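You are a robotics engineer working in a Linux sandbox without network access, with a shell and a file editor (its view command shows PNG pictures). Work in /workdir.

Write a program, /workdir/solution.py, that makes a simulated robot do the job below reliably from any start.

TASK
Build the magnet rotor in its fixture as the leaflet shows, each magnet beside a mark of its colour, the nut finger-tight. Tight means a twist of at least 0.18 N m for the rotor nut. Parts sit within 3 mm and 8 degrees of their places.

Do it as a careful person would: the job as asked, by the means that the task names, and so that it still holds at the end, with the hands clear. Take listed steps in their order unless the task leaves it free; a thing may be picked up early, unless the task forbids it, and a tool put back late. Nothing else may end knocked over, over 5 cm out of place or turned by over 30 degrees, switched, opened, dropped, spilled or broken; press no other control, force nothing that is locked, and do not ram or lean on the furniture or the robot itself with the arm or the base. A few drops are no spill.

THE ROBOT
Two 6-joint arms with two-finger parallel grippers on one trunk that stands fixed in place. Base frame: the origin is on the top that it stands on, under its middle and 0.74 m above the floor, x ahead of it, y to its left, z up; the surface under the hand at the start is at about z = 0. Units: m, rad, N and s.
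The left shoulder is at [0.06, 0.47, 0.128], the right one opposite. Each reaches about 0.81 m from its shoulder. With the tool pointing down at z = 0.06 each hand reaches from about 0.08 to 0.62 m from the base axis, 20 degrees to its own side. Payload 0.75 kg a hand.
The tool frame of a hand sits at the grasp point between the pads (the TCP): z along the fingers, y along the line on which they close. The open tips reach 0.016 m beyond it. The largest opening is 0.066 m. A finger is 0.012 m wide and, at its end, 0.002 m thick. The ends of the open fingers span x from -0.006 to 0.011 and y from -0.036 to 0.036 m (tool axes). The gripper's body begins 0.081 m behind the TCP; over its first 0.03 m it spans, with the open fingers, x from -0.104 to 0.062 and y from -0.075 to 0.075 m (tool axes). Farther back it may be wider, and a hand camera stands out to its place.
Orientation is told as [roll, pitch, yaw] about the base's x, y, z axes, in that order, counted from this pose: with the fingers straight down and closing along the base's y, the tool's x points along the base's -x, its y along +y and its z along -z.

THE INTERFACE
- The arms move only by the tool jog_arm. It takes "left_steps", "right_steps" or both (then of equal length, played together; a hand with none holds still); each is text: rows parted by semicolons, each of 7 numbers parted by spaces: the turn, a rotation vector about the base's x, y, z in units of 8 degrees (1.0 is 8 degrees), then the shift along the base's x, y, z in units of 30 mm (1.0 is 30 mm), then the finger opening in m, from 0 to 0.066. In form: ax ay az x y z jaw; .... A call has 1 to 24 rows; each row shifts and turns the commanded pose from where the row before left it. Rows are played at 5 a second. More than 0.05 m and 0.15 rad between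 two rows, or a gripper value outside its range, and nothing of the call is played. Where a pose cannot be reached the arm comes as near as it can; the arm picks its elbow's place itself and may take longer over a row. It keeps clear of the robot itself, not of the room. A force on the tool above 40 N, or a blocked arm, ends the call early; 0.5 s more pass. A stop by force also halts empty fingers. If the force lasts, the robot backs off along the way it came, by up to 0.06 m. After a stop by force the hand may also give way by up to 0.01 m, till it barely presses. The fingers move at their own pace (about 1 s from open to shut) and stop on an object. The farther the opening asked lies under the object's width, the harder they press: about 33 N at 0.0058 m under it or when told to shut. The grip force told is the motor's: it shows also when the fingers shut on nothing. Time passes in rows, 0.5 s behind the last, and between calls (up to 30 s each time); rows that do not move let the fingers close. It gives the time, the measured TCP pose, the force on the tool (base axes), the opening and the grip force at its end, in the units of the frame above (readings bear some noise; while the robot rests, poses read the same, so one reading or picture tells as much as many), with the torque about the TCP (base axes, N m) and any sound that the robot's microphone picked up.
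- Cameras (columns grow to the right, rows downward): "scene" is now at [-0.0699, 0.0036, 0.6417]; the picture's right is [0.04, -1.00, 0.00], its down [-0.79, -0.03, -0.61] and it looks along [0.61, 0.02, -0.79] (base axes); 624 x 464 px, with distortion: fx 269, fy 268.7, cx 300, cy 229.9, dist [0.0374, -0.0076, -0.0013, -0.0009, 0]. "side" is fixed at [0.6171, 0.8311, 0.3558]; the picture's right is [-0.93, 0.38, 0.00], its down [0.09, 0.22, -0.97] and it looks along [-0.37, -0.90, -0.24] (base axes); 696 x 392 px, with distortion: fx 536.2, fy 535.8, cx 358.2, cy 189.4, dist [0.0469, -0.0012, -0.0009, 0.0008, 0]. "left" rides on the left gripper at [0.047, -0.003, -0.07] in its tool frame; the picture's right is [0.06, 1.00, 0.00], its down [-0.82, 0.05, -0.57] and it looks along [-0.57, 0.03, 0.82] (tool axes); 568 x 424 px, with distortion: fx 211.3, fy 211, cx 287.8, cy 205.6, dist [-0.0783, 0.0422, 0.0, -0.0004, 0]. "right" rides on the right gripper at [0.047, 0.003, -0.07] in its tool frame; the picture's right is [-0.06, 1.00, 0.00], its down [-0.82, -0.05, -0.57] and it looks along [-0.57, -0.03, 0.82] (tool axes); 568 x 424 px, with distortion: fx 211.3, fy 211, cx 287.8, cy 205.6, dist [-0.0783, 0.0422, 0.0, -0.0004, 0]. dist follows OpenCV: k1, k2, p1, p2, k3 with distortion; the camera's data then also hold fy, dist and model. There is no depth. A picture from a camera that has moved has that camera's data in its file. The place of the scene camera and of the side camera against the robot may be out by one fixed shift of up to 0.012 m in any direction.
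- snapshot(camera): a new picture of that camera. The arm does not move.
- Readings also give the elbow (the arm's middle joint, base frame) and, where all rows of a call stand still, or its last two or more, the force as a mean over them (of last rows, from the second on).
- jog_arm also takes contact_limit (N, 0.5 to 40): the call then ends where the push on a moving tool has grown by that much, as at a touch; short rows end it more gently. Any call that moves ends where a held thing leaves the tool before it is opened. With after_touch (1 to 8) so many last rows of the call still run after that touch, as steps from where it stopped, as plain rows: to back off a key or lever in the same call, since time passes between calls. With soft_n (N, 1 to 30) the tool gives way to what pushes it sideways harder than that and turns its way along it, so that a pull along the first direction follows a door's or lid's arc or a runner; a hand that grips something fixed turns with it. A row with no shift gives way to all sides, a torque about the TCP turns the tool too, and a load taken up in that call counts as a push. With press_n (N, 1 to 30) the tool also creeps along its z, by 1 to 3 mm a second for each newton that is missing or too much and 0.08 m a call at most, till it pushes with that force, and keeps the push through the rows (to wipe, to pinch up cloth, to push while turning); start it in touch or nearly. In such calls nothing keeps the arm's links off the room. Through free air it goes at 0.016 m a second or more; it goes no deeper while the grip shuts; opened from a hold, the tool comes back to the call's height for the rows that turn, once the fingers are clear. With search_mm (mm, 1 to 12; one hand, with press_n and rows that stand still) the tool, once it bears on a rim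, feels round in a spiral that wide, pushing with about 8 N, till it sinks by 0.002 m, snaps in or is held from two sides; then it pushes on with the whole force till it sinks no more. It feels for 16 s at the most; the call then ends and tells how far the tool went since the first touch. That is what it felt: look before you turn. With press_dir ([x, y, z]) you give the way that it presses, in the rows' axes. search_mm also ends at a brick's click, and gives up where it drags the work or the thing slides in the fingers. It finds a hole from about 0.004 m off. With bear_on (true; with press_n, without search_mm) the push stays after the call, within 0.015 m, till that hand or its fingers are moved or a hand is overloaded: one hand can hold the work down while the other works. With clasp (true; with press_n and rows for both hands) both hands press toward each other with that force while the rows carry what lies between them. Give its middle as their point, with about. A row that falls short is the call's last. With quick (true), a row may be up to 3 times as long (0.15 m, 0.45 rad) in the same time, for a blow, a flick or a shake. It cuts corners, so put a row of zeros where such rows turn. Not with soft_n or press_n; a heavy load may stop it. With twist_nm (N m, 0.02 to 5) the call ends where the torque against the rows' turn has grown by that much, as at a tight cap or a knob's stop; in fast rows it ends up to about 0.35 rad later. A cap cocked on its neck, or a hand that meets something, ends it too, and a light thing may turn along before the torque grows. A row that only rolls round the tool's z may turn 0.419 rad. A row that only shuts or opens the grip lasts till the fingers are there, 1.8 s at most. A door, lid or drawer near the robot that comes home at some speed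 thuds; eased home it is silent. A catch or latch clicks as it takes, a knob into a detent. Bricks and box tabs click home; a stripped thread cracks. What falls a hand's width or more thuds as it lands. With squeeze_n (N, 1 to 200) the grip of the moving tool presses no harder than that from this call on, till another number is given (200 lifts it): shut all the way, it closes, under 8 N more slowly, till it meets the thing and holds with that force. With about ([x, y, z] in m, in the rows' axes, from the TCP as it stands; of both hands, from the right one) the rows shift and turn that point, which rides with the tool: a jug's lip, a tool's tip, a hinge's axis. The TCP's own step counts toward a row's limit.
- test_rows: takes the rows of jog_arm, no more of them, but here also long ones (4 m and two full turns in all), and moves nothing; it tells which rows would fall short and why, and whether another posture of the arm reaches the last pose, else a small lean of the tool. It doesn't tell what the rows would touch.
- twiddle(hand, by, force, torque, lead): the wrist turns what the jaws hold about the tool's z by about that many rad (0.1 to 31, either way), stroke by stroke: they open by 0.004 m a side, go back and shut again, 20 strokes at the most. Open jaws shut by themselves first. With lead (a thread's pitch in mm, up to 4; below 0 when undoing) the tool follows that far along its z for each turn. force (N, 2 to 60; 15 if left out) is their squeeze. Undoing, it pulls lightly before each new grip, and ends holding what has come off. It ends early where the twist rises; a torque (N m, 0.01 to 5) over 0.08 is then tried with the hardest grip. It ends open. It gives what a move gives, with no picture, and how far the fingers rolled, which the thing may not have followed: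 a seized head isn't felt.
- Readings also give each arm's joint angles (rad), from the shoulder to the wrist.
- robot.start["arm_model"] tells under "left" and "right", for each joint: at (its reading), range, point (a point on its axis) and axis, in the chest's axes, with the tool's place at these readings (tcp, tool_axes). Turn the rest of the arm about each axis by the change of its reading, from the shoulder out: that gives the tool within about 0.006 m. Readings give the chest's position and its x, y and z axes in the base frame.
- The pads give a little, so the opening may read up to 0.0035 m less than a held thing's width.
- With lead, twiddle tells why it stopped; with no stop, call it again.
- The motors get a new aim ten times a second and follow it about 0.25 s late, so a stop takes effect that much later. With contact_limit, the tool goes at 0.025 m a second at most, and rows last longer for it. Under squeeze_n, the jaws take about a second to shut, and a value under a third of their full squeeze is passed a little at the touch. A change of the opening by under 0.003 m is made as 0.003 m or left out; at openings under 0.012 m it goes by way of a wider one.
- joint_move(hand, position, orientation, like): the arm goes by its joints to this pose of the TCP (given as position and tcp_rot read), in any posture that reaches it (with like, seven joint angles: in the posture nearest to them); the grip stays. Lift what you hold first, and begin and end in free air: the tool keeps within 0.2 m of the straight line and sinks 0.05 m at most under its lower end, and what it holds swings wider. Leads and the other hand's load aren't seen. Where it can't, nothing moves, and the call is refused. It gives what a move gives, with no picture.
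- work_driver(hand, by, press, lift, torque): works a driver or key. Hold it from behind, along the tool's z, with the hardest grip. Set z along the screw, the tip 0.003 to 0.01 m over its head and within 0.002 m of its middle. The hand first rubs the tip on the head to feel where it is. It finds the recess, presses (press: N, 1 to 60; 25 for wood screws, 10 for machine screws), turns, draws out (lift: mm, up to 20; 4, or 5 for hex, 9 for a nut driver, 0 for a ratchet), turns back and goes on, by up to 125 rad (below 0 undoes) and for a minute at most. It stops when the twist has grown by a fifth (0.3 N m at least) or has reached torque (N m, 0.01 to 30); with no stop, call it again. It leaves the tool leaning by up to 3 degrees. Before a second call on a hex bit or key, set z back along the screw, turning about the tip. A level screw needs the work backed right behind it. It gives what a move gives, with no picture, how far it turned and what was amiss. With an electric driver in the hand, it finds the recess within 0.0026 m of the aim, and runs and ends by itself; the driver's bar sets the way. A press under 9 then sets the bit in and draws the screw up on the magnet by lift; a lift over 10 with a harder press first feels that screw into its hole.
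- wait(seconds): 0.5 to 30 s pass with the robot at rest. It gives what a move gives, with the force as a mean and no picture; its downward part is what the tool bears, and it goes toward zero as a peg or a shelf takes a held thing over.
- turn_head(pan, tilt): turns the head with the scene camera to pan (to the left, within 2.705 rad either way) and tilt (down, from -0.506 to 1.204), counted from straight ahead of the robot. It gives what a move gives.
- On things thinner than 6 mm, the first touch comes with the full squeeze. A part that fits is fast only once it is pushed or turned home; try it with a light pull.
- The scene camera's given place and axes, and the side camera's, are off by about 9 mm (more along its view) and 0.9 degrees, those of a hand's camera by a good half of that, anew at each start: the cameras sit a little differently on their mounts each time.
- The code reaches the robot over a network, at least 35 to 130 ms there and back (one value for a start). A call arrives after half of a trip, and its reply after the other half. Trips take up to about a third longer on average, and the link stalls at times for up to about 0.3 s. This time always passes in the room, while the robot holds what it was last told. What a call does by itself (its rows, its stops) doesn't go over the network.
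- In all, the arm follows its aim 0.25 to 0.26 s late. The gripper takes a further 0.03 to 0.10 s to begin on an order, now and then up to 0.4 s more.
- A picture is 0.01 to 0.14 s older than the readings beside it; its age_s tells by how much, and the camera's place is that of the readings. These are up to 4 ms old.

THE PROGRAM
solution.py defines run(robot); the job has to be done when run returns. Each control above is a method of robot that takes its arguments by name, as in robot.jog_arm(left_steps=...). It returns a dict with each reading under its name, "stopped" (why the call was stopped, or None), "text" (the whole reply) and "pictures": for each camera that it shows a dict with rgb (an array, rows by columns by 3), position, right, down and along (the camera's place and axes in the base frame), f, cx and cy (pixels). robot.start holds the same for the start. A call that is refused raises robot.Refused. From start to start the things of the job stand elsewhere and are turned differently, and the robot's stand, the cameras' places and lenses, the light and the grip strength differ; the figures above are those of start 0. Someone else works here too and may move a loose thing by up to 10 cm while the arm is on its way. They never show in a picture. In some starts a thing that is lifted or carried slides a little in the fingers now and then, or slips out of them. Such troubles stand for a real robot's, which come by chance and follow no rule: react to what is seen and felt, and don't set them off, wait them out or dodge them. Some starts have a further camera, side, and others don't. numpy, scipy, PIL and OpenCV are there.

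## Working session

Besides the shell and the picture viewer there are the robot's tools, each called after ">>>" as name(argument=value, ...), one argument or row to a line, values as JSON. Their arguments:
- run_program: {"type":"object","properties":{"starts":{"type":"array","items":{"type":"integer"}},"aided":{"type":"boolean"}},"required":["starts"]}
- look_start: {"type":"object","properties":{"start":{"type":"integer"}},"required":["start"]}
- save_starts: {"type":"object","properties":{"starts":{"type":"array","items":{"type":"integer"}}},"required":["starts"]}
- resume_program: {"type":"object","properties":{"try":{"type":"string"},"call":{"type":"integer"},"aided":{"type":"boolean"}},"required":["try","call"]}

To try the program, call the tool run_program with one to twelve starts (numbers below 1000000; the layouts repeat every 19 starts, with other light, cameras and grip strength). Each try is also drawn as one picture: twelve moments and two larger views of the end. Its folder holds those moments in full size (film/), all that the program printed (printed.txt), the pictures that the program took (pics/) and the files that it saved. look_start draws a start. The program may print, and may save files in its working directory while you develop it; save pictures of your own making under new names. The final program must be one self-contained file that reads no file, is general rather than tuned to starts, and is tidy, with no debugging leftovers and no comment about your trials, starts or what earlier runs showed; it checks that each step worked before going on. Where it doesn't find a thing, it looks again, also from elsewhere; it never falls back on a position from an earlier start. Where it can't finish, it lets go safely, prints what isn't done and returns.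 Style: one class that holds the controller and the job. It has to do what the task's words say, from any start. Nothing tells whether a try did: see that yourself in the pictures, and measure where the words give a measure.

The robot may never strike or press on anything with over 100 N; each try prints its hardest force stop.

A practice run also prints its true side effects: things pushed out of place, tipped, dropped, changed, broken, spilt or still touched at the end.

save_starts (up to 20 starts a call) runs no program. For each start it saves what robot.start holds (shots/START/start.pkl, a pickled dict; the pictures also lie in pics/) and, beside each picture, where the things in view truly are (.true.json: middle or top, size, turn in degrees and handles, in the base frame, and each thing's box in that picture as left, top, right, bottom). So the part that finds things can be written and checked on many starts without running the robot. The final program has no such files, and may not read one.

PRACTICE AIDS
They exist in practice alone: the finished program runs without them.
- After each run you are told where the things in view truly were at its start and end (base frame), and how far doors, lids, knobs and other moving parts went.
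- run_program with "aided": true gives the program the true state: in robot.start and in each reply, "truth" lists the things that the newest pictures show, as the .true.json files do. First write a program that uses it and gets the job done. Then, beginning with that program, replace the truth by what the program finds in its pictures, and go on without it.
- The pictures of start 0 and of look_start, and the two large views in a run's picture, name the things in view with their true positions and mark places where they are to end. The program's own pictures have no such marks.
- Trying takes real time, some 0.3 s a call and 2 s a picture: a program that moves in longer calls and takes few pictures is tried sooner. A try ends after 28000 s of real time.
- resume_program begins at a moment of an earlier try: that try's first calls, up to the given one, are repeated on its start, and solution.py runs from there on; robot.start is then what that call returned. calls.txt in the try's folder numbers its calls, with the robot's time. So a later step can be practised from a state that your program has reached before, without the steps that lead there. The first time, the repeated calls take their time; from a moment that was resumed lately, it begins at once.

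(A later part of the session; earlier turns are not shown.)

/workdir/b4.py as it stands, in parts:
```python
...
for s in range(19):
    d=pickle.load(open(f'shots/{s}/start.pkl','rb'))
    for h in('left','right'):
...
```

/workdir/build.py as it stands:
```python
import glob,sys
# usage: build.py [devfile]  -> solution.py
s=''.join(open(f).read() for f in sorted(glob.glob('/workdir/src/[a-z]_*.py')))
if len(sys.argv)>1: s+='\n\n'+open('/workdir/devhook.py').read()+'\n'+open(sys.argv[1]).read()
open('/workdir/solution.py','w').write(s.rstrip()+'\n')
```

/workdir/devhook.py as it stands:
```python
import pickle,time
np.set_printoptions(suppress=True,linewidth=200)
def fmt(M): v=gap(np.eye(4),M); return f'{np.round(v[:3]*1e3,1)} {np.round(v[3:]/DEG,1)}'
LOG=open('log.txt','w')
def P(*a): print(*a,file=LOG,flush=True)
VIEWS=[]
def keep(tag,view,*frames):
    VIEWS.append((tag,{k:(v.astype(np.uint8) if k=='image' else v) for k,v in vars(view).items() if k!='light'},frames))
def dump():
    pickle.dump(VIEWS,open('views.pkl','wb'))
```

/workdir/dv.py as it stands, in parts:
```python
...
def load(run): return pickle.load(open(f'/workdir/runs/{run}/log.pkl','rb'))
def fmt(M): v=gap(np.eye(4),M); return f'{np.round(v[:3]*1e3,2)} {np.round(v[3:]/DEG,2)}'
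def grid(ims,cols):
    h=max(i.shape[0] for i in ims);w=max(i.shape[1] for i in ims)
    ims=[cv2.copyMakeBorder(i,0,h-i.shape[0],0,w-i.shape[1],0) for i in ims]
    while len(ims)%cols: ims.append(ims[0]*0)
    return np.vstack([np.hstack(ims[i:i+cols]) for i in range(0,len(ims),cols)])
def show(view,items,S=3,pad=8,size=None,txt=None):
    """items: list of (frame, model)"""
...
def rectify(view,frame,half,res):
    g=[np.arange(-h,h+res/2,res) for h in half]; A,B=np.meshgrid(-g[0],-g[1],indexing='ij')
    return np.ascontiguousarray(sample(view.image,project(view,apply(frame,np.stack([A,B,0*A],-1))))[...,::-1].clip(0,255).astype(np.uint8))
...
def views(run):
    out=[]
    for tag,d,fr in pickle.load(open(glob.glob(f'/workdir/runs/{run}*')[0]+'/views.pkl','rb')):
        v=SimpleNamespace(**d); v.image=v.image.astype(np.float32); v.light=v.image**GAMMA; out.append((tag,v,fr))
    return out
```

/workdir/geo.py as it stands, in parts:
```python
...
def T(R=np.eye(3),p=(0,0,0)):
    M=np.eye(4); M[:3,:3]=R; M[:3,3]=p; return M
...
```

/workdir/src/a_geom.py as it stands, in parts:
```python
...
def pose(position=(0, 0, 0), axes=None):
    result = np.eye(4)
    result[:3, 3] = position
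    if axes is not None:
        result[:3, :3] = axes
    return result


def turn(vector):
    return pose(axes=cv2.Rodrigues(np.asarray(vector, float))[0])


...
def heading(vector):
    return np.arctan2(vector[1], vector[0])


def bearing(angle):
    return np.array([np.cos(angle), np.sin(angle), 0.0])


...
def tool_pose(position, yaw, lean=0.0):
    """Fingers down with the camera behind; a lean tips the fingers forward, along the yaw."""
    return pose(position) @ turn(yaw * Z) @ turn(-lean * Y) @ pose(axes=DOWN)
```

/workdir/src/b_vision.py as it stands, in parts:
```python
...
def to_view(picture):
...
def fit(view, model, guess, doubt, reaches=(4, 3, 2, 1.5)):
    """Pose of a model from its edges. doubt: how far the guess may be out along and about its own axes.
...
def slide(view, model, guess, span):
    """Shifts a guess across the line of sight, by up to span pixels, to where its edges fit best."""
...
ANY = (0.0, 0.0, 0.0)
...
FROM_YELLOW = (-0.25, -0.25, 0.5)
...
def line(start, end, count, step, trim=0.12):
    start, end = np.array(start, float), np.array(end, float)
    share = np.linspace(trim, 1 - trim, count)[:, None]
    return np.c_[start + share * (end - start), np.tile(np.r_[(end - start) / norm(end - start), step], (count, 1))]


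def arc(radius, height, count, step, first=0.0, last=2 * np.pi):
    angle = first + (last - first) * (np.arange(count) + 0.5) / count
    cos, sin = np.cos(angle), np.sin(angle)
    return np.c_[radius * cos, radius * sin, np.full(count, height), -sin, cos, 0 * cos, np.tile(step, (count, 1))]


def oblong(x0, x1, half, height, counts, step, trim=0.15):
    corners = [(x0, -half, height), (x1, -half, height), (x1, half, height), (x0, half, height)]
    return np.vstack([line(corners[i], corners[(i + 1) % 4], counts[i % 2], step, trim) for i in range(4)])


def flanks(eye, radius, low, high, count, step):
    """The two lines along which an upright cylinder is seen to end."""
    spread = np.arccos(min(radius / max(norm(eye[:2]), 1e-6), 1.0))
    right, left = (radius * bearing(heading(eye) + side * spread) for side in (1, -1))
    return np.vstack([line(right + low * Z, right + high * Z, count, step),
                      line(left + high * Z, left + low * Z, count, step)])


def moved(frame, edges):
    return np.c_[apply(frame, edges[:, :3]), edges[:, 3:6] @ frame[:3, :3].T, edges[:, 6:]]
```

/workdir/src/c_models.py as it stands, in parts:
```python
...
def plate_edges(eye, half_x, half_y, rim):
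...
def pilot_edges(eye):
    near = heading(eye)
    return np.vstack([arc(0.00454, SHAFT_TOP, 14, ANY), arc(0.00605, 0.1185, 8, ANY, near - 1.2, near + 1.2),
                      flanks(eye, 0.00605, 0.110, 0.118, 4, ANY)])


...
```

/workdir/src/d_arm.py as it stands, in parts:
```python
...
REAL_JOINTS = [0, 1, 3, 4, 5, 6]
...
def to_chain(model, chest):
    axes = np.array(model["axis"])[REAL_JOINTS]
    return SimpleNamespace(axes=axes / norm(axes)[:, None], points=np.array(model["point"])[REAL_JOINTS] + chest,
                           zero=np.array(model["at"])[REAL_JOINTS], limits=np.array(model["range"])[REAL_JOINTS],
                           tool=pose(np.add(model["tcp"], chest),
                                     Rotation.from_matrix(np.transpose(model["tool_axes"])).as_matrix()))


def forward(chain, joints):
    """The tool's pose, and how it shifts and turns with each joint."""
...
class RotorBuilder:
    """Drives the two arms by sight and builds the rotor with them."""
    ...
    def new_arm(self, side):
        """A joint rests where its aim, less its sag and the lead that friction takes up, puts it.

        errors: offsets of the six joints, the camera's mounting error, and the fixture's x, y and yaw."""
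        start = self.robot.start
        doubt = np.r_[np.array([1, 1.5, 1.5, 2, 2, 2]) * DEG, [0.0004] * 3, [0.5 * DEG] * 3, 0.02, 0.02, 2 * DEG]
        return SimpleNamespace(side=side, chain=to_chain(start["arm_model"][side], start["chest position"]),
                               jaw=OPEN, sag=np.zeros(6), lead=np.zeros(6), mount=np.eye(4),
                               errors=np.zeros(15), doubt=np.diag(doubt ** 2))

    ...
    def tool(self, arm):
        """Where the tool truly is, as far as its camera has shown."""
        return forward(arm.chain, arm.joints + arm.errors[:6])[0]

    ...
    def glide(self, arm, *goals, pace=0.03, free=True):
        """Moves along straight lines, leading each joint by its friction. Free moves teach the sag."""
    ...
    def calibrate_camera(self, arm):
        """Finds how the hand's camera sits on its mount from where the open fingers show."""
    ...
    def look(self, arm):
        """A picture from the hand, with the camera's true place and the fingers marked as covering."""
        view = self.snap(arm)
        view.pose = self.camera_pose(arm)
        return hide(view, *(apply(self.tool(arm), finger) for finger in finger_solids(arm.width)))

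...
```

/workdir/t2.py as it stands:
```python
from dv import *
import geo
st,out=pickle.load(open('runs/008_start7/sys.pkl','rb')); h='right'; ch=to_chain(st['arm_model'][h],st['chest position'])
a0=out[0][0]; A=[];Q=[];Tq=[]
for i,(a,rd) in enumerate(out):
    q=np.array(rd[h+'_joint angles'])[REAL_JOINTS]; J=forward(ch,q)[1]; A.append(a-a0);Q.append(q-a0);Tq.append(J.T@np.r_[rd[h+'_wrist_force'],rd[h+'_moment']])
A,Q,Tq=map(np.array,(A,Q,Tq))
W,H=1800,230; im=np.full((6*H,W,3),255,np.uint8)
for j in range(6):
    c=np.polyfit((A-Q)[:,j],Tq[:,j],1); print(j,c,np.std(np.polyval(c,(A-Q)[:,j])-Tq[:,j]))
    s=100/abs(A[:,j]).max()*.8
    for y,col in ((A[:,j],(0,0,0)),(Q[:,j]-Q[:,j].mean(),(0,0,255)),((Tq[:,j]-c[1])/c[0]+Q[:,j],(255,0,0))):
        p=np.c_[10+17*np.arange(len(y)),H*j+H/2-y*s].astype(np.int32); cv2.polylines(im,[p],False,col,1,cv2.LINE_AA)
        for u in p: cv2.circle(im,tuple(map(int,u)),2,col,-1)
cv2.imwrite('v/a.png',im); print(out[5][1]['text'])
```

```bash
cd /workdir && cat runs/011_start7/log.txt
```

```text
right True [ 1.1 -0.5 -2. ] [-0.2 -0.1  0.2]
left True [-1.   2.   1.4] [-0.1 -0.  -0.3]
 sight fixture_edges 0.96 [1.5 0.  4.2] [ 0.3 -0.7 -3.7]
 sight fixture_edges 1.0 [ 0.1  1.4 -0.5] [-0.1  0.2 -0.1]
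true key 109.0
 sight shaft_edges 0.79 [ 3.4 -1.  -4.7] [-0.2  0.1 -0. ]
 sight shaft_edges 0.77 [-1.1 -0.8  1.4] [ 0.3 -0.7  0. ]
 sight shaft_edges 0.86 [1.1 0.1 0.1] [ 0.2 -0.  -0. ]
 sight shaft_edges 0.8 [0.6 0.4 0.1] [-0.2 -0.1  0. ]
 sight shaft_edges 0.82 [-0.6  1.4  0. ] [0.1 0.2 0. ]
 sight shaft_edges 0.76 [-0.7  0.2  0.3] [ 0.2 -0.   0. ]
key 108.0 110.34628906249998
 sight shaft_edges 0.8 [-0.1  0.5 -0.2] [-0.  0.  0.]
settle True
grip 0.0153 [-0.2  0.2 85.5] [   0.  -179.9    0.2]
 held 0.82 [-0.4 -0.7 -0.1] [-0.5  0.  -0. ]
 held 0.77 [-1.5 -0.1  0.2] [-0.1  0.6  0. ]
 held 0.78 [ 1.4 -0.2  0.1] [-0.1 -0.7  0. ]
 sight fixture_edges 0.97 [ 0.5  1.2 -2.1] [ 0.3 -0.1 -0. ]
seat [213.1  43.8  -0. ] [ 0.  -0.  -1.4] F [213.1  43.8   0. ] [ 0.   0.  -1.4]
settle True
   at [-0.3  0.1 39.5] [-0.1  0.2  0.2] [0.0, -1.8, 0.3] 0.0153 
settle True
   at [-0.1 -0.3 35.7] [ 0.1  0.  -0.1] [0.4, -1.1, 0.3] 0.0153 
   push [ 0.6 -0.5 29.9] [-0.2 -0.1 -0.1] [0.7, -1.5, 2.6] 0.0153 
   push [ 0.7 -0.4 24.7] [-0.3 -0.1 -0.1] [-1.0, -0.1, 1.5] 0.0153 
   push [ 0.4 -0.8 19.5] [-0.3 -0.1 -0.1] [1.2, -1.1, 2.3] 0.0153 
   push [ 0.4 -0.4 13.7] [-0.1  0.  -0.1] [0.5, -0.1, 2.7] 0.0153 
   push [ 0.3 -0.5  8.3] [-0.3 -0.1 -0.1] [0.2, -1.3, 1.9] 0.0153 
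   push [ 0.5 -0.8  4.8] [-0.5 -0.2 -0.1] [0.9, -2.4, 8.5] 0.0153 
   push [ 0.7 -1.5  4.8] [-0.8 -0.3 -0.1] [-0.6, -1.2, 15.0] 0.0153 
   wig [ 1.2 -1.9  4.7] [-1.  -0.4  1.3] [0.3, -0.2, 14.2] 0.0154 
   wig [ 1.4 -2.4  4.6] [-1.6 -0.6 -1.4] [-0.9, 6.0, 11.2] 0.0154 
   wig [ 1.5 -2.4  4.6] [-1.5 -0.6  1. ] [-4.9, 15.0, 6.8] 0.0154 
   wig [ 1.5 -2.2  4.6] [-1.4 -0.6 -1.3] [-2.9, 8.2, 7.2] 0.0154 
   wig [ 1.6 -2.3  4.6] [-1.5 -0.6  1.4] [-2.1, 7.0, 9.5] 0.0154 
   wig [ 1.5 -1.8  4.5] [-1.1 -0.5 -1.3] [-5.7, 15.9, 5.3] 0.0154 
   wig [ 1.8 -2.   4.4] [-1.3 -0.5  2.1] [0.2, -0.3, 15.7] 0.0154 
   wig [ 1.9 -2.5  4.1] [-1.8 -0.6 -4.5] [-0.4, -0.3, 9.3] 0.0154 
   wig [ 3.  -2.2  4.1] [-1.5 -0.6  1.8] [-5.0, 16.6, 5.6] 0.0154 
   wig [ 2.9 -2.2  3.8] [-1.6 -0.5 -4.8] [1.1, -2.9, 13.0] 0.0154 
   wig [ 4.  -1.8  3.7] [-1.6 -0.8  2. ] [0.8, 1.7, 10.6] 0.0154 
   wig [ 3.3 -2.   3.5] [-1.4 -0.7 -4.5] [-6.3, 16.7, 4.2] 0.0154 
   wig [ 3.7 -2.4  3.3] [-1.7 -0.8  0.5] [-0.1, -1.6, 13.8] 0.0154 
   wig [ 3.7 -2.7  2.7] [ -2.1  -0.8 -10. ] [1.9, -6.8, 11.3] 0.0154 
   wig [ 4.9 -1.1  2.3] [-1.5 -0.8  0.6] [-5.0, 17.2, 4.3] 0.0154 
   wig [ 4.7 -2.4  2.1] [ -2.   -0.7 -10.4] [1.5, -6.9, 11.8] 0.0153 
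   wig [ 6.  -1.4  1.8] [-1.8 -1.2  0.5] [1.2, 2.5, 8.4] 0.0154 
   wig [ 5.4 -2.7  1.5] [-1.4 -0.8 -9.9] [-5.1, 15.6, 3.0] 0.0153 
   push [ 5.4 -3.   1.5] [ -1.6  -0.9 -10.2] [0.1, 0.5, 15.0] 0.0153 
   wig [ 5.3 -3.2  1.4] [-1.8 -0.6 -9. ] [0.2, -1.4, 14.7] 0.0153 
   wig [ 5.8 -3.6  1.3] [ -2.1  -1.  -11.7] [1.2, -3.3, 13.0] 0.0153 
   wig [ 6.  -3.7  1.3] [-2.1 -1.  -9.3] [-1.6, 3.5, 10.3] 0.0154 
   wig [ 6.1 -3.9  1.3] [ -2.2  -1.1 -11.9] [-0.6, 2.2, 9.4] 0.0153 
   wig [ 6.4 -3.5  1.2] [-2.3 -1.1 -9.4] [-1.5, 3.7, 11.5] 0.0153 
   wig [ 6.1 -3.6  1.1] [ -2.2  -1.  -12. ] [-6.5, 13.7, 5.8] 0.0154 
   wig [ 6.7 -4.   1. ] [-2.6 -1.2 -9.6] [-0.7, -2.7, 15.4] 0.0154 
   wig [ 6.4 -4.4  0.8] [ -2.9  -1.2 -15.2] [1.0, -3.4, 12.5] 0.0154 
   wig [ 7.4 -3.9  0.7] [-2.6 -1.2 -9.1] [-3.5, 12.1, 8.6] 0.0154 
   wig [ 7.1 -4.6  0.6] [ -2.9  -1.2 -15.3] [-1.3, -0.2, 9.6] 0.0154 
   wig [ 8.  -3.9  0.5] [-2.8 -1.5 -9.4] [-0.2, 3.2, 9.8] 0.0154 
   wig [ 7.5 -4.6  0.4] [ -2.7  -1.2 -15.1] [-5.1, 15.2, 4.0] 0.0154 
 held 0.29 [-1.4  1.4  3.9] [ 0.9 -1.  -0. ]
 sight shaft_edges 0.71 [ 2.1 -0.6  3.9] [-0.3 -2.1  0. ]
end [ 1.1 -0.2  1.5] [-0.1 -1.1  0.1]
 sight core_edges 0.98 [ 4.9 -3.2 -6.1] [-1.2  0.7  0.9]
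 sight core_edges 1.0 [-0.2  0.4 -0.6] [ 0.3 -0.2  0. ]
settle True
settle True
grip 0.0578 [-1.1 -0.4 35.3] [  0.2 179.6   0.1]
 held 0.98 [-0.9  0.5 -0.5] [-0.2 -0.2  0.1]
 held 0.98 [0.1 0.  0. ] [ 0.  -0.3 -0. ]
[362.9 182.8  57.1] [ -71.4 -164.    -1. ] [ 0.01091213 -0.00716883 -0.00806082 -0.02046629 -0.00842233  0.02004536]
 held 0.96 [0. 0. 0.] [ 0.  -0.1  0. ]
 sight fixture_edges 1.0 [ 2.1 -1.5  4.3] [ 0.3 -0.  -0. ]
seat [208.7  42.8  47.8] [0.5 0.2 0.7] F [208.3  43.5   0. ] [0.  0.  0.8]
settle True
   at [-0.   0.4 78.6] [0.1 0.1 0.3] [-4.7, 12.9, -9.1] 0.0578 
settle True
   at [-0.4  0.5 75.3] [-0.1  0.  -0.2] [4.1, -12.2, -3.4] 0.0578 
   push [ 0.1  1.8 69. ] [ 0.  -0.1  0. ] [0.5, -2.4, -1.4] 0.0578 
   push [ 0.4  2.1 61.5] [-0.1 -0.1  0.1] [1.0, -3.1, -1.3] 0.0578 
   push [ 0.2  2.9 53.8] [-0.1 -0.1  0.1] [1.6, -2.6, -0.3] 0.0578 
   push [ 0.   3.5 46.5] [-0.3 -0.2  0.2] [1.6, -4.1, -0.3] 0.0578 
   push [ 0.3  3.4 41.4] [-0.6 -0.3  0.3] [1.7, -3.7, -0.4] 0.0578 
   push [ 0.5  3.5 36.6] [-0.7 -0.5  0.2] [1.5, -2.4, 0.6] 0.0578 
   push [ 0.3  3.3 32.7] [-0.8 -0.5  0.1] [0.7, -2.0, 1.0] 0.0578 
   push [ 0.5  3.2 28.5] [-1.  -0.5  0.1] [0.4, -2.9, 0.1] 0.0578 
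   push [ 0.4  3.  24.8] [-1.3 -0.6  0.1] [0.4, -2.5, -0.2] 0.0578 
   push [ 0.2  2.8 20.9] [-1.6 -0.6  0.1] [0.8, -3.6, -0.5] 0.0578 
   push [ 0.4  2.8 17.1] [-1.8 -0.6  0.1] [0.9, -2.3, 0.3] 0.0578 
   push [ 0.8  2.5 13.8] [-2.1 -0.9 -0.1] [1.4, -4.1, 0.6] 0.0578 
   push [1.1 2.4 9.8] [-2.4 -1.  -0. ] [1.0, -4.4, -0.4] 0.0578 
   push [1.2 2.1 6.5] [-2.7 -1.1 -0. ] [1.1, -4.0, 2.2] 0.0578 
   push [1.4 2.  5.8] [-3.  -1.3 -0.3] [1.8, -6.2, 10.1] 0.0578 
   wig [1.5 1.9 5.7] [-3.1 -1.6  0.5] [2.8, -6.5, 12.3] 0.0579 
   wig [1.1 1.6 5.8] [-3.6 -1.6 -1. ] [1.3, -4.0, 6.4] 0.0579 
   wig [1.4 1.7 5.8] [-3.6 -1.6  0.9] [-2.3, 6.5, 3.5] 0.0579 
   wig [1.1 1.7 5.8] [-3.7 -1.3 -0.7] [1.1, -4.4, 7.6] 0.0579 
   wig [1.3 1.8 5.7] [-3.6 -1.6  0.8] [-0.7, 4.5, 3.9] 0.0579 
   wig [1.1 1.6 5.7] [-3.5 -1.6 -1.2] [-5.2, 11.7, 1.0] 0.0579 
   wig [1.5 1.7 5.6] [-3.7 -1.6  1.1] [1.7, -7.1, 12.9] 0.0579 
   wig [1.5 1.  5.1] [-4.1 -2.  -2.8] [2.1, -8.0, 8.2] 0.058 
   wig [2.  1.2 4.9] [-4.  -2.   1.6] [-3.1, 11.5, 1.6] 0.058 
   wig [1.3 0.9 4.9] [-4.2 -1.8 -3. ] [0.9, -6.9, 6.6] 0.058 
   wig [2.  1.2 4.9] [-4.1 -2.1  1.7] [1.4, -1.3, 6.1] 0.058 
   wig [1.3 0.9 4.8] [-3.9 -1.8 -3.8] [-4.6, 9.9, 0.0] 0.058 
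   wig [2.3 1.2 4.5] [-4.1 -1.9  0.9] [1.4, -4.2, 13.0] 0.058 
   wig [1.6 0.1 4.5] [-4.8 -2.1 -6.2] [3.1, -12.9, 7.8] 0.0583 
   wig [2.2 0.5 4.3] [-4.4 -2.1  2. ] [-3.9, 12.6, 1.0] 0.0583 
   wig [ 1.4 -0.2  4.2] [-4.8 -1.9 -7. ] [2.7, -11.7, 9.1] 0.0583 
   wig [2.2 0.7 4.2] [-4.7 -2.3  1.6] [3.5, -7.2, 7.3] 0.0583 
   wig [ 1.2 -0.6  4. ] [-4.3 -2.  -8.1] [-4.0, 9.4, 0.8] 0.0583 
   wig [3.4 0.2 4. ] [-4.6 -2.  -0.7] [0.6, -4.3, 11.3] 0.0583 
   wig [ 2.5 -1.8  3.2] [ -5.5  -2.6 -12.4] [4.7, -13.1, 6.5] 0.0585 
   wig [ 2.6 -0.6  3. ] [-4.8 -2.3 -0.3] [-3.3, 14.0, 0.6] 0.0583 
   wig [ 2.3 -1.3  2.6] [ -5.2  -2.4 -12.9] [3.0, -12.4, 8.0] 0.0582 
   wig [3.4 0.4 2.9] [-5.  -2.4 -0.7] [4.1, -7.2, 7.3] 0.058 
   wig [ 2.5 -1.6  2.5] [ -4.5  -2.  -13.7] [-3.9, 10.5, -0.1] 0.058 
   push [ 3.1 -1.6  2.7] [ -4.9  -2.2 -13.6] [3.3, -4.8, 11.1] 0.058 
   wig [ 3.8 -1.3  2.7] [ -5.4  -2.1 -12.1] [2.5, -4.7, 12.4] 0.058 
   wig [ 3.8 -1.4  2.7] [ -5.5  -2.2 -12.9] [0.4, -2.0, 7.2] 0.058 
   wig [ 3.8 -1.4  2.7] [ -5.6  -2.2 -12.3] [1.6, -0.2, 9.8] 0.058 
   wig [ 3.8 -1.5  2.7] [ -5.5  -2.3 -13.1] [0.6, -3.1, 5.6] 0.058 
   wig [ 3.8 -1.5  2.7] [ -5.5  -2.4 -12.1] [-0.2, 2.2, 7.7] 0.058 
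   wig [ 3.6 -1.7  2.6] [ -5.4  -2.5 -13.5] [-5.1, 11.8, 3.4] 0.058 
   wig [ 4.2 -1.3  2.7] [ -5.6  -2.5 -10.5] [-0.3, -3.7, 12.3] 0.058 
   wig [ 4.2 -2.1  2.3] [ -6.2  -2.8 -14. ] [1.9, -7.7, 6.7] 0.0582 
   wig [ 4.7 -1.8  2.3] [-6.  -2.8 -9.6] [-2.9, 9.9, 0.3] 0.0582 
   wig [ 3.9 -2.1  2.3] [ -6.1  -2.6 -14.2] [0.2, -3.2, 1.8] 0.0582 
   wig [ 4.1 -1.8  2.3] [-6.1 -2.6 -9.9] [-0.8, 2.7, 4.1] 0.0582 
   wig [ 3.5 -2.2  2.1] [ -5.8  -2.9 -14.8] [-3.7, 9.8, -0.3] 0.0582 
   wig [ 5.  -1.6  2.2] [ -6.1  -2.7 -10. ] [0.3, -3.4, 11.3] 0.0582 
   wig [ 4.2 -2.8  1.8] [ -6.6  -3.1 -16.2] [3.7, -11.9, 7.7] 0.0583 
   wig [ 4.8 -2.3  1.8] [-6.3 -3.2 -9.1] [-2.7, 12.5, 0.2] 0.0583 
   wig [ 4.3 -3.   1.4] [ -6.9  -2.9 -16.8] [2.0, -10.5, 8.1] 0.0585 
   wig [ 4.7 -2.2  1.3] [-6.5 -3.2 -9.2] [3.5, -5.9, 7.8] 0.0583 
   wig [ 3.5 -2.4  1.2] [ -6.   -2.7 -16.2] [-4.3, 13.4, -0.2] 0.0583 
   wig [ 5.6 -1.8  1.4] [-6.3 -2.3 -9.3] [0.1, -3.1, 11.4] 0.0583 
   wig [ 4.7 -3.4  1.1] [ -7.1  -3.2 -18. ] [4.7, -14.8, 9.2] 0.0587 
   wig [ 4.9 -2.4  0.8] [-6.4 -2.7 -8.7] [-2.8, 12.2, 0.1] 0.0587 
   wig [ 4.4 -3.1  0.4] [ -7.   -2.7 -18.3] [1.7, -10.5, 6.1] 0.0587 
   wig [ 5.7 -2.   0.3] [-6.6 -2.8 -8.6] [3.7, -7.1, 7.5] 0.0587 
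   wig [ 4.1 -2.6  0.3] [ -6.1  -2.3 -18.7] [-3.9, 8.2, 0.4] 0.0587 
 held 0.78 [-4.7  1.6  5.8] [ 5.   1.8 12.1]
 sight core_edges 0.91 [ 0.4 -0.6  6. ] [-0.4  0.2 -6.6]
end [ 0.8 -0.3 49.6] [ 0.4  0.3 -6.7]
```

View /workdir/runs/011_start7/film.png

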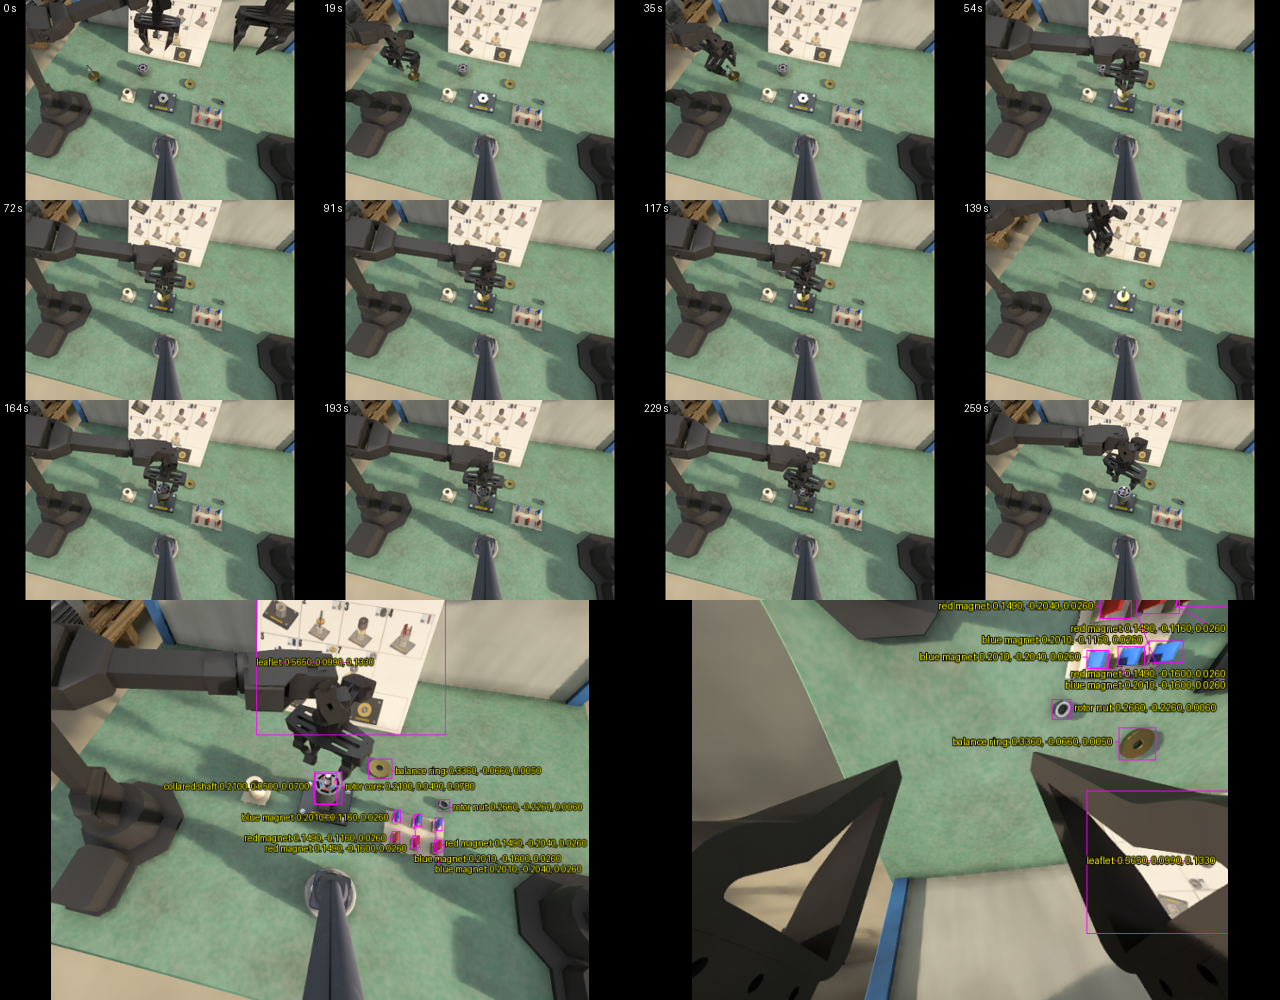

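```bash
cd /workdir && ls runs/011_start7 runs/011_start7/film; ls runs/011_start7/pics | wc -l; python -c "
import json; d=json.load(open('shots/7/pics/000_scene.true.json')); print(json.dumps(d)[:900])"
```

```text
runs/011_start7:
calls.txt
film
film.png
log.txt
pics
printed.txt
solution.py
views.pkl

runs/011_start7/film:
00_0s.png
01_19s.png
02_35s.png
03_54s.png
04_72s.png
05_91s.png
06_117s.png
07_139s.png
08_164s.png
09_193s.png
10_229s.png
11_259s.png
58
{"time_s": 0.0, "things": [{"name": "collared shaft", "centre": [0.25, 0.407, 0.06], "size": [0.056, 0.056, 0.12], "yaw": 19.0, "tilt": 0, "foot_top_z": [0.0, 0.12], "box": [140, 151, 173, 191]}, {"name": "rotor core", "centre": [0.36, 0.188, 0.02], "size": [0.058, 0.058, 0.04], "yaw": -138.0, "tilt": 0, "foot_top_z": [0.0, 0.04], "box": [259, 147, 286, 178]}, {"name": "red magnet", "centre": [0.149, -0.116, 0.026], "size": [0.005, 0.018, 0.04], "yaw": -90.0, "tilt": 0, "foot_top_z": [0.006, 0.046], "box": [395, 267, 404, 282]}, {"name": "blue magnet", "centre": [0.201, -0.116, 0.026], "size": [0.005, 0.018, 0.04], "yaw": -90.0, "tilt": 0, "foot_top_z": [0.006, 0.046], "box": [398, 243, 405, 257]}, {"name": "red magnet", "centre": [0.149, -0.16, 0.026], "size": [0.005, 0.018, 0.04], "yaw": -90.0, "tilt": 0, "foot_top_z": [0.006, 0.046], "box": [419, 273, 427, 287]}, {"name": "blue magnet
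```

```bash
cd /workdir && tail -2 runs/011_start7/calls.txt | cut -c1-200; cat > d5.py <<'E'
def run(robot):
    try: go(robot)
    finally: dump()
def go(robot):
    class R:
        def __getattr__(s,k): return getattr(robot,k)
    r=R(); st=dict(robot.start); P(list(st))
    st['pictures']={k:robot.snapshot(camera=k)['pictures'][k] for k in ('left','right')}
    st.update({k:v for k,v in robot.wait(seconds=.5).items() if k!='pictures'})
    if 'arm_model' not in st: st['arm_model']=MODEL
    r.start=st
    b=RotorBuilder(r); arm=b.arms[1]; c=np.array([.21,.05,0])
    b.glide(arm,pose([0,0,.03])@b.tool(arm),tool_pose([.3,.3,.22],0)); P(b.calibrate_camera(arm))
    for yaw,d,z,lean in ((-2.4,.09,.06,1.0),(-2.4,.09,.03,.8),(-2.4,.07,.10,.9)):
        b.glide(arm,tool_pose(c-d*bearing(yaw)+z*Z,yaw,lean)); v=b.look(arm); keep('side',v)
    b.glide(arm,tool_pose([.3,.3,.22],-2))
E
python - <<'E'
import pickle
st=pickle.load(open('/workdir/shots/7/start.pkl','rb'))
import numpy as np
m={s:{k:np.asarray(v).tolist() for k,v in st['arm_model'][s].items()} for s in ('left','right')}
open('/workdir/d5.py','a').write('MODEL='+repr(m)+'\n')
E
python build.py d5.py
```

```text
174 258.8 s jog_arm
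175 258.9 s snapshot
```

>>> resume_program(
  try="011_start7",
  call=175,
  aided=true,
)

```text
start 7: the program ran to its end; ended at 276 s after 13 calls; force stops 0; side effects: none; picture: runs/012_start7/film.png
truly, at the start (base frame, m): collared shaft middle [0.25, 0.407, 0.06], turned 19.0 degrees; rotor core middle [0.36, 0.188, 0.02], turned -138.0 degrees; red magnet middle [0.149, -0.116, 0.026], turned -90.0 degrees; blue magnet middle [0.201, -0.116, 0.026], turned -90.0 degrees; red magnet middle [0.149, -0.16, 0.026], turned -90.0 degrees; blue magnet middle [0.201, -0.16, 0.026], turned -90.0 degrees; red magnet middle [0.149, -0.204, 0.026], turned -90.0 degrees; blue magnet middle [0.201, -0.204, 0.026], turned -90.0 degrees; balance ring middle [0.336, -0.066, 0.005], turned 119.0 degrees; rotor nut middle [0.266, -0.226, 0.006], turned 118.0 degrees; leaflet middle [0.565, 0.099, 0.133], turned -93.0 degrees
truly, at the end (base frame, m): collared shaft middle [0.21, 0.05, 0.07], turned -93.0 degrees; rotor core middle [0.21, 0.049, 0.078], turned -97.0 degrees; red magnet middle [0.149, -0.116, 0.026], turned -90.0 degrees; blue magnet middle [0.201, -0.116, 0.026], turned -90.0 degrees; red magnet middle [0.149, -0.16, 0.026], turned -90.0 degrees; blue magnet middle [0.201, -0.16, 0.026], turned -90.0 degrees; red magnet middle [0.149, -0.204, 0.026], turned -90.0 degrees; blue magnet middle [0.201, -0.204, 0.026], turned -90.0 degrees; balance ring middle [0.336, -0.066, 0.005], turned 119.0 degrees; rotor nut middle [0.266, -0.226, 0.006], turned 118.0 degrees; leaflet middle [0.565, 0.099, 0.133], turned -93.0 degrees
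```

```bash
cd /workdir && cat runs/012*/log.txt | cut -c1-900; python - <<'E'
from dv import *
V=views('012'); cv2.imwrite('v/a.png',grid([cv2.resize(v.image[90:330,170:410,::-1].astype(np.uint8),None,fx=2.4,fy=2.4,interpolation=cv2.INTER_CUBIC) for _,v,_ in V],3)[::-1,::-1])
E
```

```text
['stopped', 'text', 'time_s', 'left_position', 'left_tcp_rot', 'left_wrist_force', 'left_moment', 'left_width', 'left_finger_force', 'left_joint angles', 'left_elbow', 'right_position', 'right_tcp_rot', 'right_wrist_force', 'right_moment', 'right_width', 'right_finger_force', 'right_joint angles', 'right_elbow', 'chest position', 'chest axes', 'head pan, tilt', 'taken', 'truth', 'pictures', 'arm_model']
True
```

View /workdir/v/a.png

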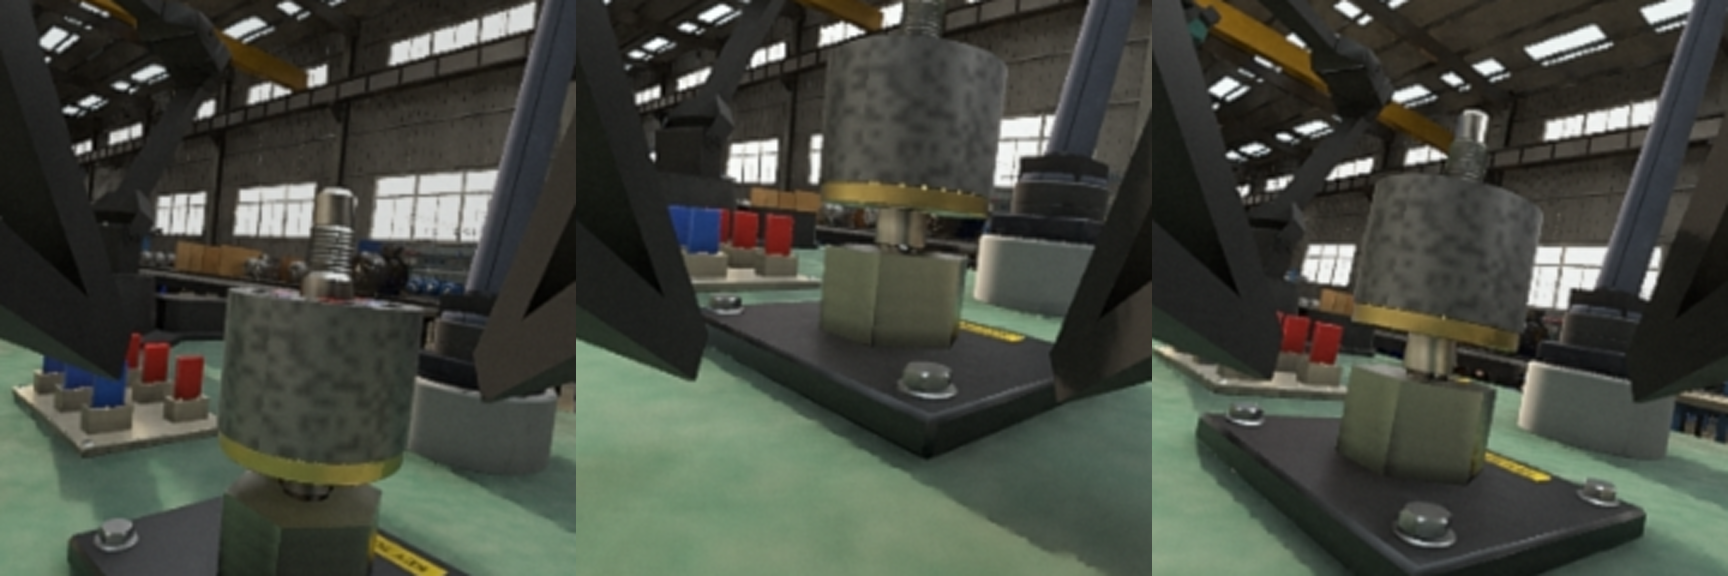

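```bash
cd /workdir
grep -n "K\b\|K=" t2.py | head; python - <<'E'
from dv import *
st,out=pickle.load(open('runs/008_start7/sys.pkl','rb'))
ch=to_chain(st['arm_model']['right'],st['chest position'])
D=[];T=[]
for aim,r in out:
    q=np.array(r['right_joint angles'])[REAL_JOINTS]; J=forward(ch,q)[1]
    D.append(q-aim); T.append(J.T@np.r_[r['right_wrist_force'],r['right_moment']])
D=np.array(D);T=np.array(T)
for j in range(6): print(j,np.polyfit(D[:,j],T[:,j],1).round(2),np.corrcoef(D[:,j],T[:,j])[0,1].round(2),np.percentile(T[:,j],[5,95]).round(2))
V=views('012'); ims=[]
def fx(top,lab,rim):
    def m(eye):
        flat=line((0.022,-0.0125,top),(0.022,0.0125,top),8,ANY)
        return np.vstack([plate_edges(eye,.05,.06,rim),oblong(-0.0429,-0.033,0.0279,lab,(3,16),FROM_YELLOW),flanks(eye,.029,.06,.096,10,ANY),
          arc(.029,.058,12,ANY,heading(eye)-1,heading(eye)+1),arc(.029,.098,12,ANY,heading(eye)-1,heading(eye)+1),moved(pose([0,0,.01]),pilot_edges(eye)[14:])]+[moved(turn(k*np.pi/3*Z),flat) for k in range(6) if eye@bearing(k*np.pi/3)>.022])
    return m
for _,v,_ in V:
    v.hidden=None; m=fx(.0377,.01,.0088); g=slide(v,m,pose([.21,.05,0]),20); g,q=fit(v,m,g,[.01]*3+[.05]*3,(6,4,3,2,1.5)); print(q,fmt(g)); ims.append(show(v,[(g,m)],S=3,size=560)[::-1,::-1])
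cv2.imwrite('v/a.png',grid(ims,3))
E
```

```text
0 [45.9  -0.16] 0.3 [-0.47  0.43]
1 [-62.55   0.31] -0.66 [-1.32  1.96]
2 [323.62  -7.36] 0.77 [-4.76  4.29]
3 [20.87  0.15] 0.53 [-0.22  0.23]
4 [-330.46   -4.17] -0.52 [-3.98  3.15]
5 [ 3.75 -0.01] 0.43 [-0.05  0.04]
0.6288659793814433 [208.98  49.58  -1.5 ] [-2.02 -2.27 -2.11]
0.5721649484536082 [207.47  52.02  -1.67] [-1.62 -2.3  -2.27]
0.7189189189189189 [211.26  49.15  -2.28] [-1.46 -2.19 -2.38]
```

View /workdir/v/a.png

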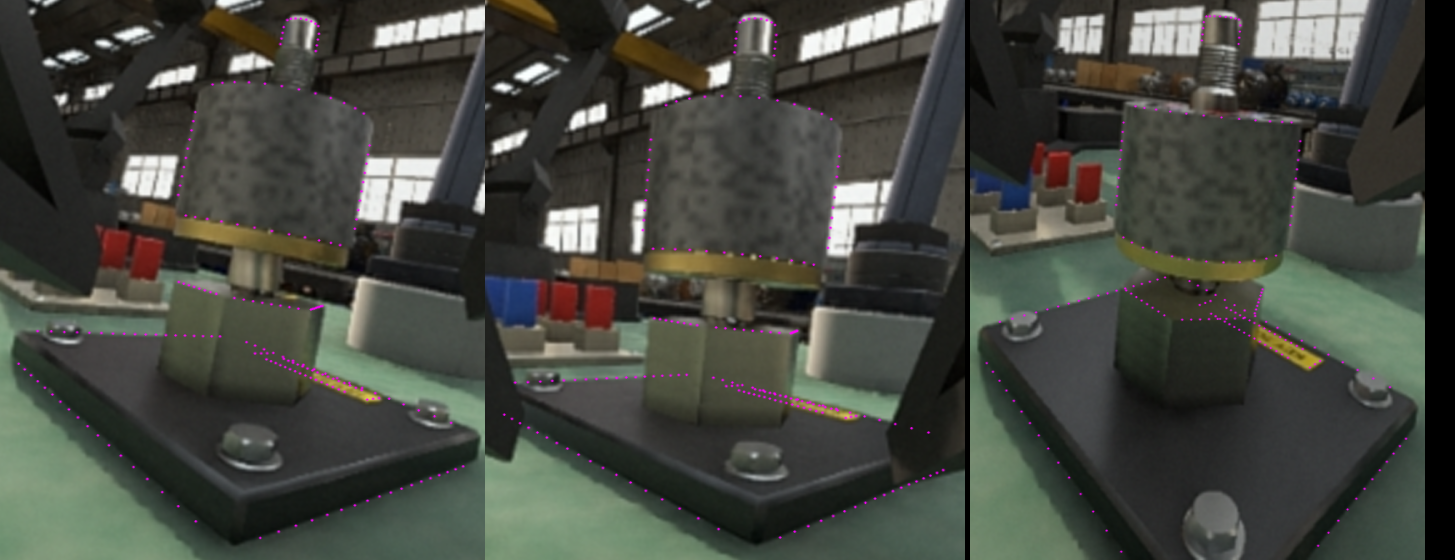

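```bash
cd /workdir && python - <<'E'
from dv import *
import json
ims=[]
for s in range(19):
    T={}
    for f in glob.glob(f'shots/{s}/pics/*.true.json'):
        for t in json.load(open(f))['things']: T.setdefault(t['name'],{})[tuple(t['centre'])]=t
    B=np.array(list(T['blue magnet'])); c=B.mean(0)[:2]+[.009,.21]; L=list(T['leaflet'].values())[0]
    print(s,len(B),c.round(3),'leaf',(np.array(L['centre'][:2])-c).round(3),L['yaw'],L['size'],[(n.split()[-1],*list(T[n])[0][:2]) for n in ('collared shaft','rotor core','balance ring','rotor nut') if n in T])
    st=pickle.load(open(f'shots/{s}/start.pkl','rb')); v=to_view(st['pictures']['scene'])
    im=rectify(v,pose([.25,0,0]),(.42,.55),.0033); cv2.putText(im,str(s),(2,14),0,.5,(255,255,255)); ims.append(im)
cv2.imwrite('v/a.png',grid(ims,5))
E
```

```text
0 3 [ 0.21 -0.1 ] leaf [ 0.323 -0.106] -105.0 [0.42, 0.193, 0.265] [('shaft', 0.295, -0.2), ('core', 0.263, 0.075), ('ring', 0.292, 0.217), ('nut', 0.202, -0.195)]
1 3 [0.16 0.05] leaf [ 0.341 -0.102] -99.0 [0.42, 0.193, 0.265] [('shaft', 0.179, 0.198), ('core', -0.075, 0.245), ('ring', 0.29, 0.099), ('nut', 0.109, -0.056)]
2 3 [0.11 0.  ] leaf [ 0.33  -0.059] -82.0 [0.42, 0.193, 0.265] [('shaft', 0.227, 0.152), ('core', 0.243, 0.244), ('ring', 0.252, -0.007), ('nut', 0.227, -0.234)]
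3 3 [0.21 0.1 ] leaf [0.325 0.012] -95.0 [0.42, 0.193, 0.265] [('shaft', 0.278, 0.014), ('core', 0.345, 0.145), ('ring', 0.324, 0.336), ('nut', 0.345, -0.031)]
4 3 [ 0.31 -0.05] leaf [0.298 0.109] -89.0 [0.42, 0.193, 0.265] [('shaft', 0.433, 0.143), ('core', 0.31, 0.261), ('ring', 0.414, -0.017), ('nut', 0.378, -0.237)]
5 3 [ 0.21 -0.05] leaf [ 0.272 -0.037] -74.0 [0.42, 0.193, 0.265] [('shaft', 0.149, -0.102), ('core', 0.052, 0.253), ('ring', 0.178, 0.284), ('nut', 0.3, -0.098)]
6 3 [0.31 0.  ] leaf [0.311 0.08 ] -92.0 [0.42, 0.193, 0.265] [('shaft', 0.404, 0.146), ('core', 0.417, -0.032), ('ring', 0.359, 0.395), ('nut', 0.48, -0.234)]
7 3 [0.21 0.05] leaf [0.355 0.049] -93.0 [0.42, 0.193, 0.265] [('shaft', 0.25, 0.407), ('core', 0.36, 0.188), ('ring', 0.336, -0.066), ('nut', 0.266, -0.226)]
8 3 [0.36 0.05] leaf [ 0.297 -0.054] -76.0 [0.42, 0.193, 0.265] [('shaft', 0.439, 0.186), ('core', 0.516, 0.294), ('ring', 0.141, 0.152), ('nut', 0.416, -0.176)]
9 3 [0.31 0.  ] leaf [0.255 0.035] -85.0 [0.42, 0.193, 0.265] [('shaft', 0.143, -0.018), ('core', 0.353, 0.277), ('ring', 0.255, 0.277), ('nut', 0.302, -0.081)]
10 3 [ 0.21 -0.05] leaf [ 0.26  -0.091] -81.0 [0.42, 0.193, 0.265] [('shaft', 0.186, -0.147), ('core', 0.102, -0.136), ('ring', 0.197, 0.239), ('nut', 0.275, -0.173)]
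11 3 [ 0.26 -0.05] leaf [ 0.338 -0.015] -91.0 [0.42, 0.193, 0.265] [('shaft', 0.436, 0.146), ('core', 0.376, -0.007), ('ring', 0.222, 0.046), ('nut', 0.418, -0.216)]
12 3 [0.31 0.05] leaf [0.277 0.068] -97.0 [0.42, 0.193, 0.265] [('shaft', 0.401, 0.202), ('core', 0.111, 0.323), ('ring', 0.13, 0.154), ('nut', 0.409, 0.023)]
13 3 [0.21 0.  ] leaf [ 0.29  -0.051] -83.0 [0.42, 0.193, 0.265] [('shaft', 0.124, -0.077), ('core', 0.16, 0.09), ('ring', 0.251, 0.236), ('nut', 0.25, -0.12)]
14 3 [0.26 0.1 ] leaf [0.34  0.004] -85.0 [0.42, 0.193, 0.265] [('shaft', 0.344, 0.337), ('core', 0.177, 0.276), ('ring', 0.348, 0.12), ('nut', 0.348, 0.0)]
15 3 [0.11 0.05] leaf [0.329 0.022] -99.0 [0.42, 0.193, 0.265] [('shaft', 0.155, 0.312), ('core', 0.241, 0.138), ('ring', 0.263, 0.343), ('nut', 0.175, 0.032)]Traceback (most recent call last):
  File "<stdin>", line 8, in <module>
KeyError: 'leaflet'
```

View /workdir/v/a.png

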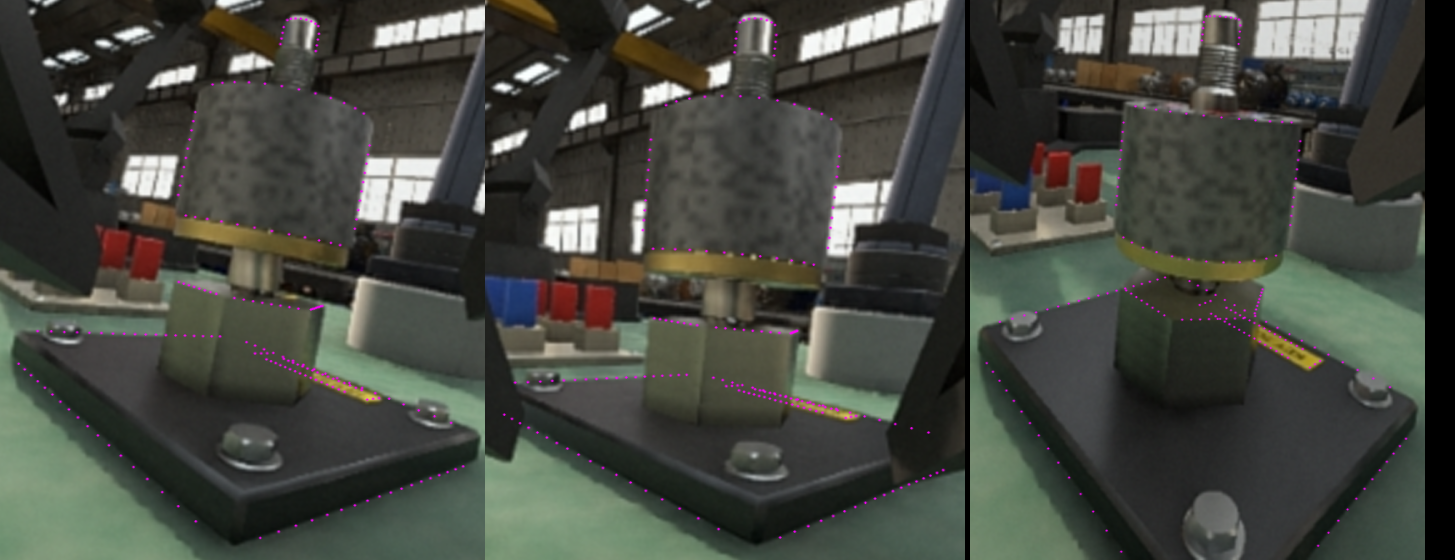

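```bash
cd /workdir && python - <<'E'
from dv import *
import json
ims=[]
for s in range(19):
    T={}
    for f in glob.glob(f'shots/{s}/pics/*.true.json'):
        for t in json.load(open(f))['things']: T.setdefault(t['name'],{})[tuple(t['centre'])]=t
    if s>15: print(s,[(n,*list(T[n])[0],list(T[n].values())[0]['yaw']) for n in T if 'magnet' not in n])
    st=pickle.load(open(f'shots/{s}/start.pkl','rb')); v=to_view(st['pictures']['scene'])
    im=rectify(v,pose([.25,0,0]),(.42,.55),.0033); cv2.putText(im,str(s),(2,14),0,.5,(255,255,255)); ims.append(im)
cv2.imwrite('v/a.png',grid(ims,5))
E
```

```text
16 [('collared shaft', 0.17, 0.04, 0.06, 102.0), ('rotor core', 0.364, 0.017, 0.02, -31.0), ('balance ring', 0.318, 0.17, 0.005, -35.0), ('rotor nut', 0.265, -0.227, 0.006, -27.0)]
17 [('collared shaft', 0.232, 0.233, 0.06, 118.0), ('rotor core', 0.134, 0.32, 0.02, -144.0), ('balance ring', 0.071, 0.125, 0.005, 120.0), ('rotor nut', 0.211, -0.309, 0.006, 39.0), ('leaflet', 0.403, -0.105, 0.133, -79.0)]
18 [('collared shaft', 0.157, -0.073, 0.06, -120.0), ('rotor core', 0.366, 0.09, 0.02, -171.0), ('balance ring', 0.142, 0.13, 0.005, -5.0), ('rotor nut', 0.323, -0.083, 0.006, -165.0), ('leaflet', 0.651, -0.119, 0.133, -91.0)]
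```

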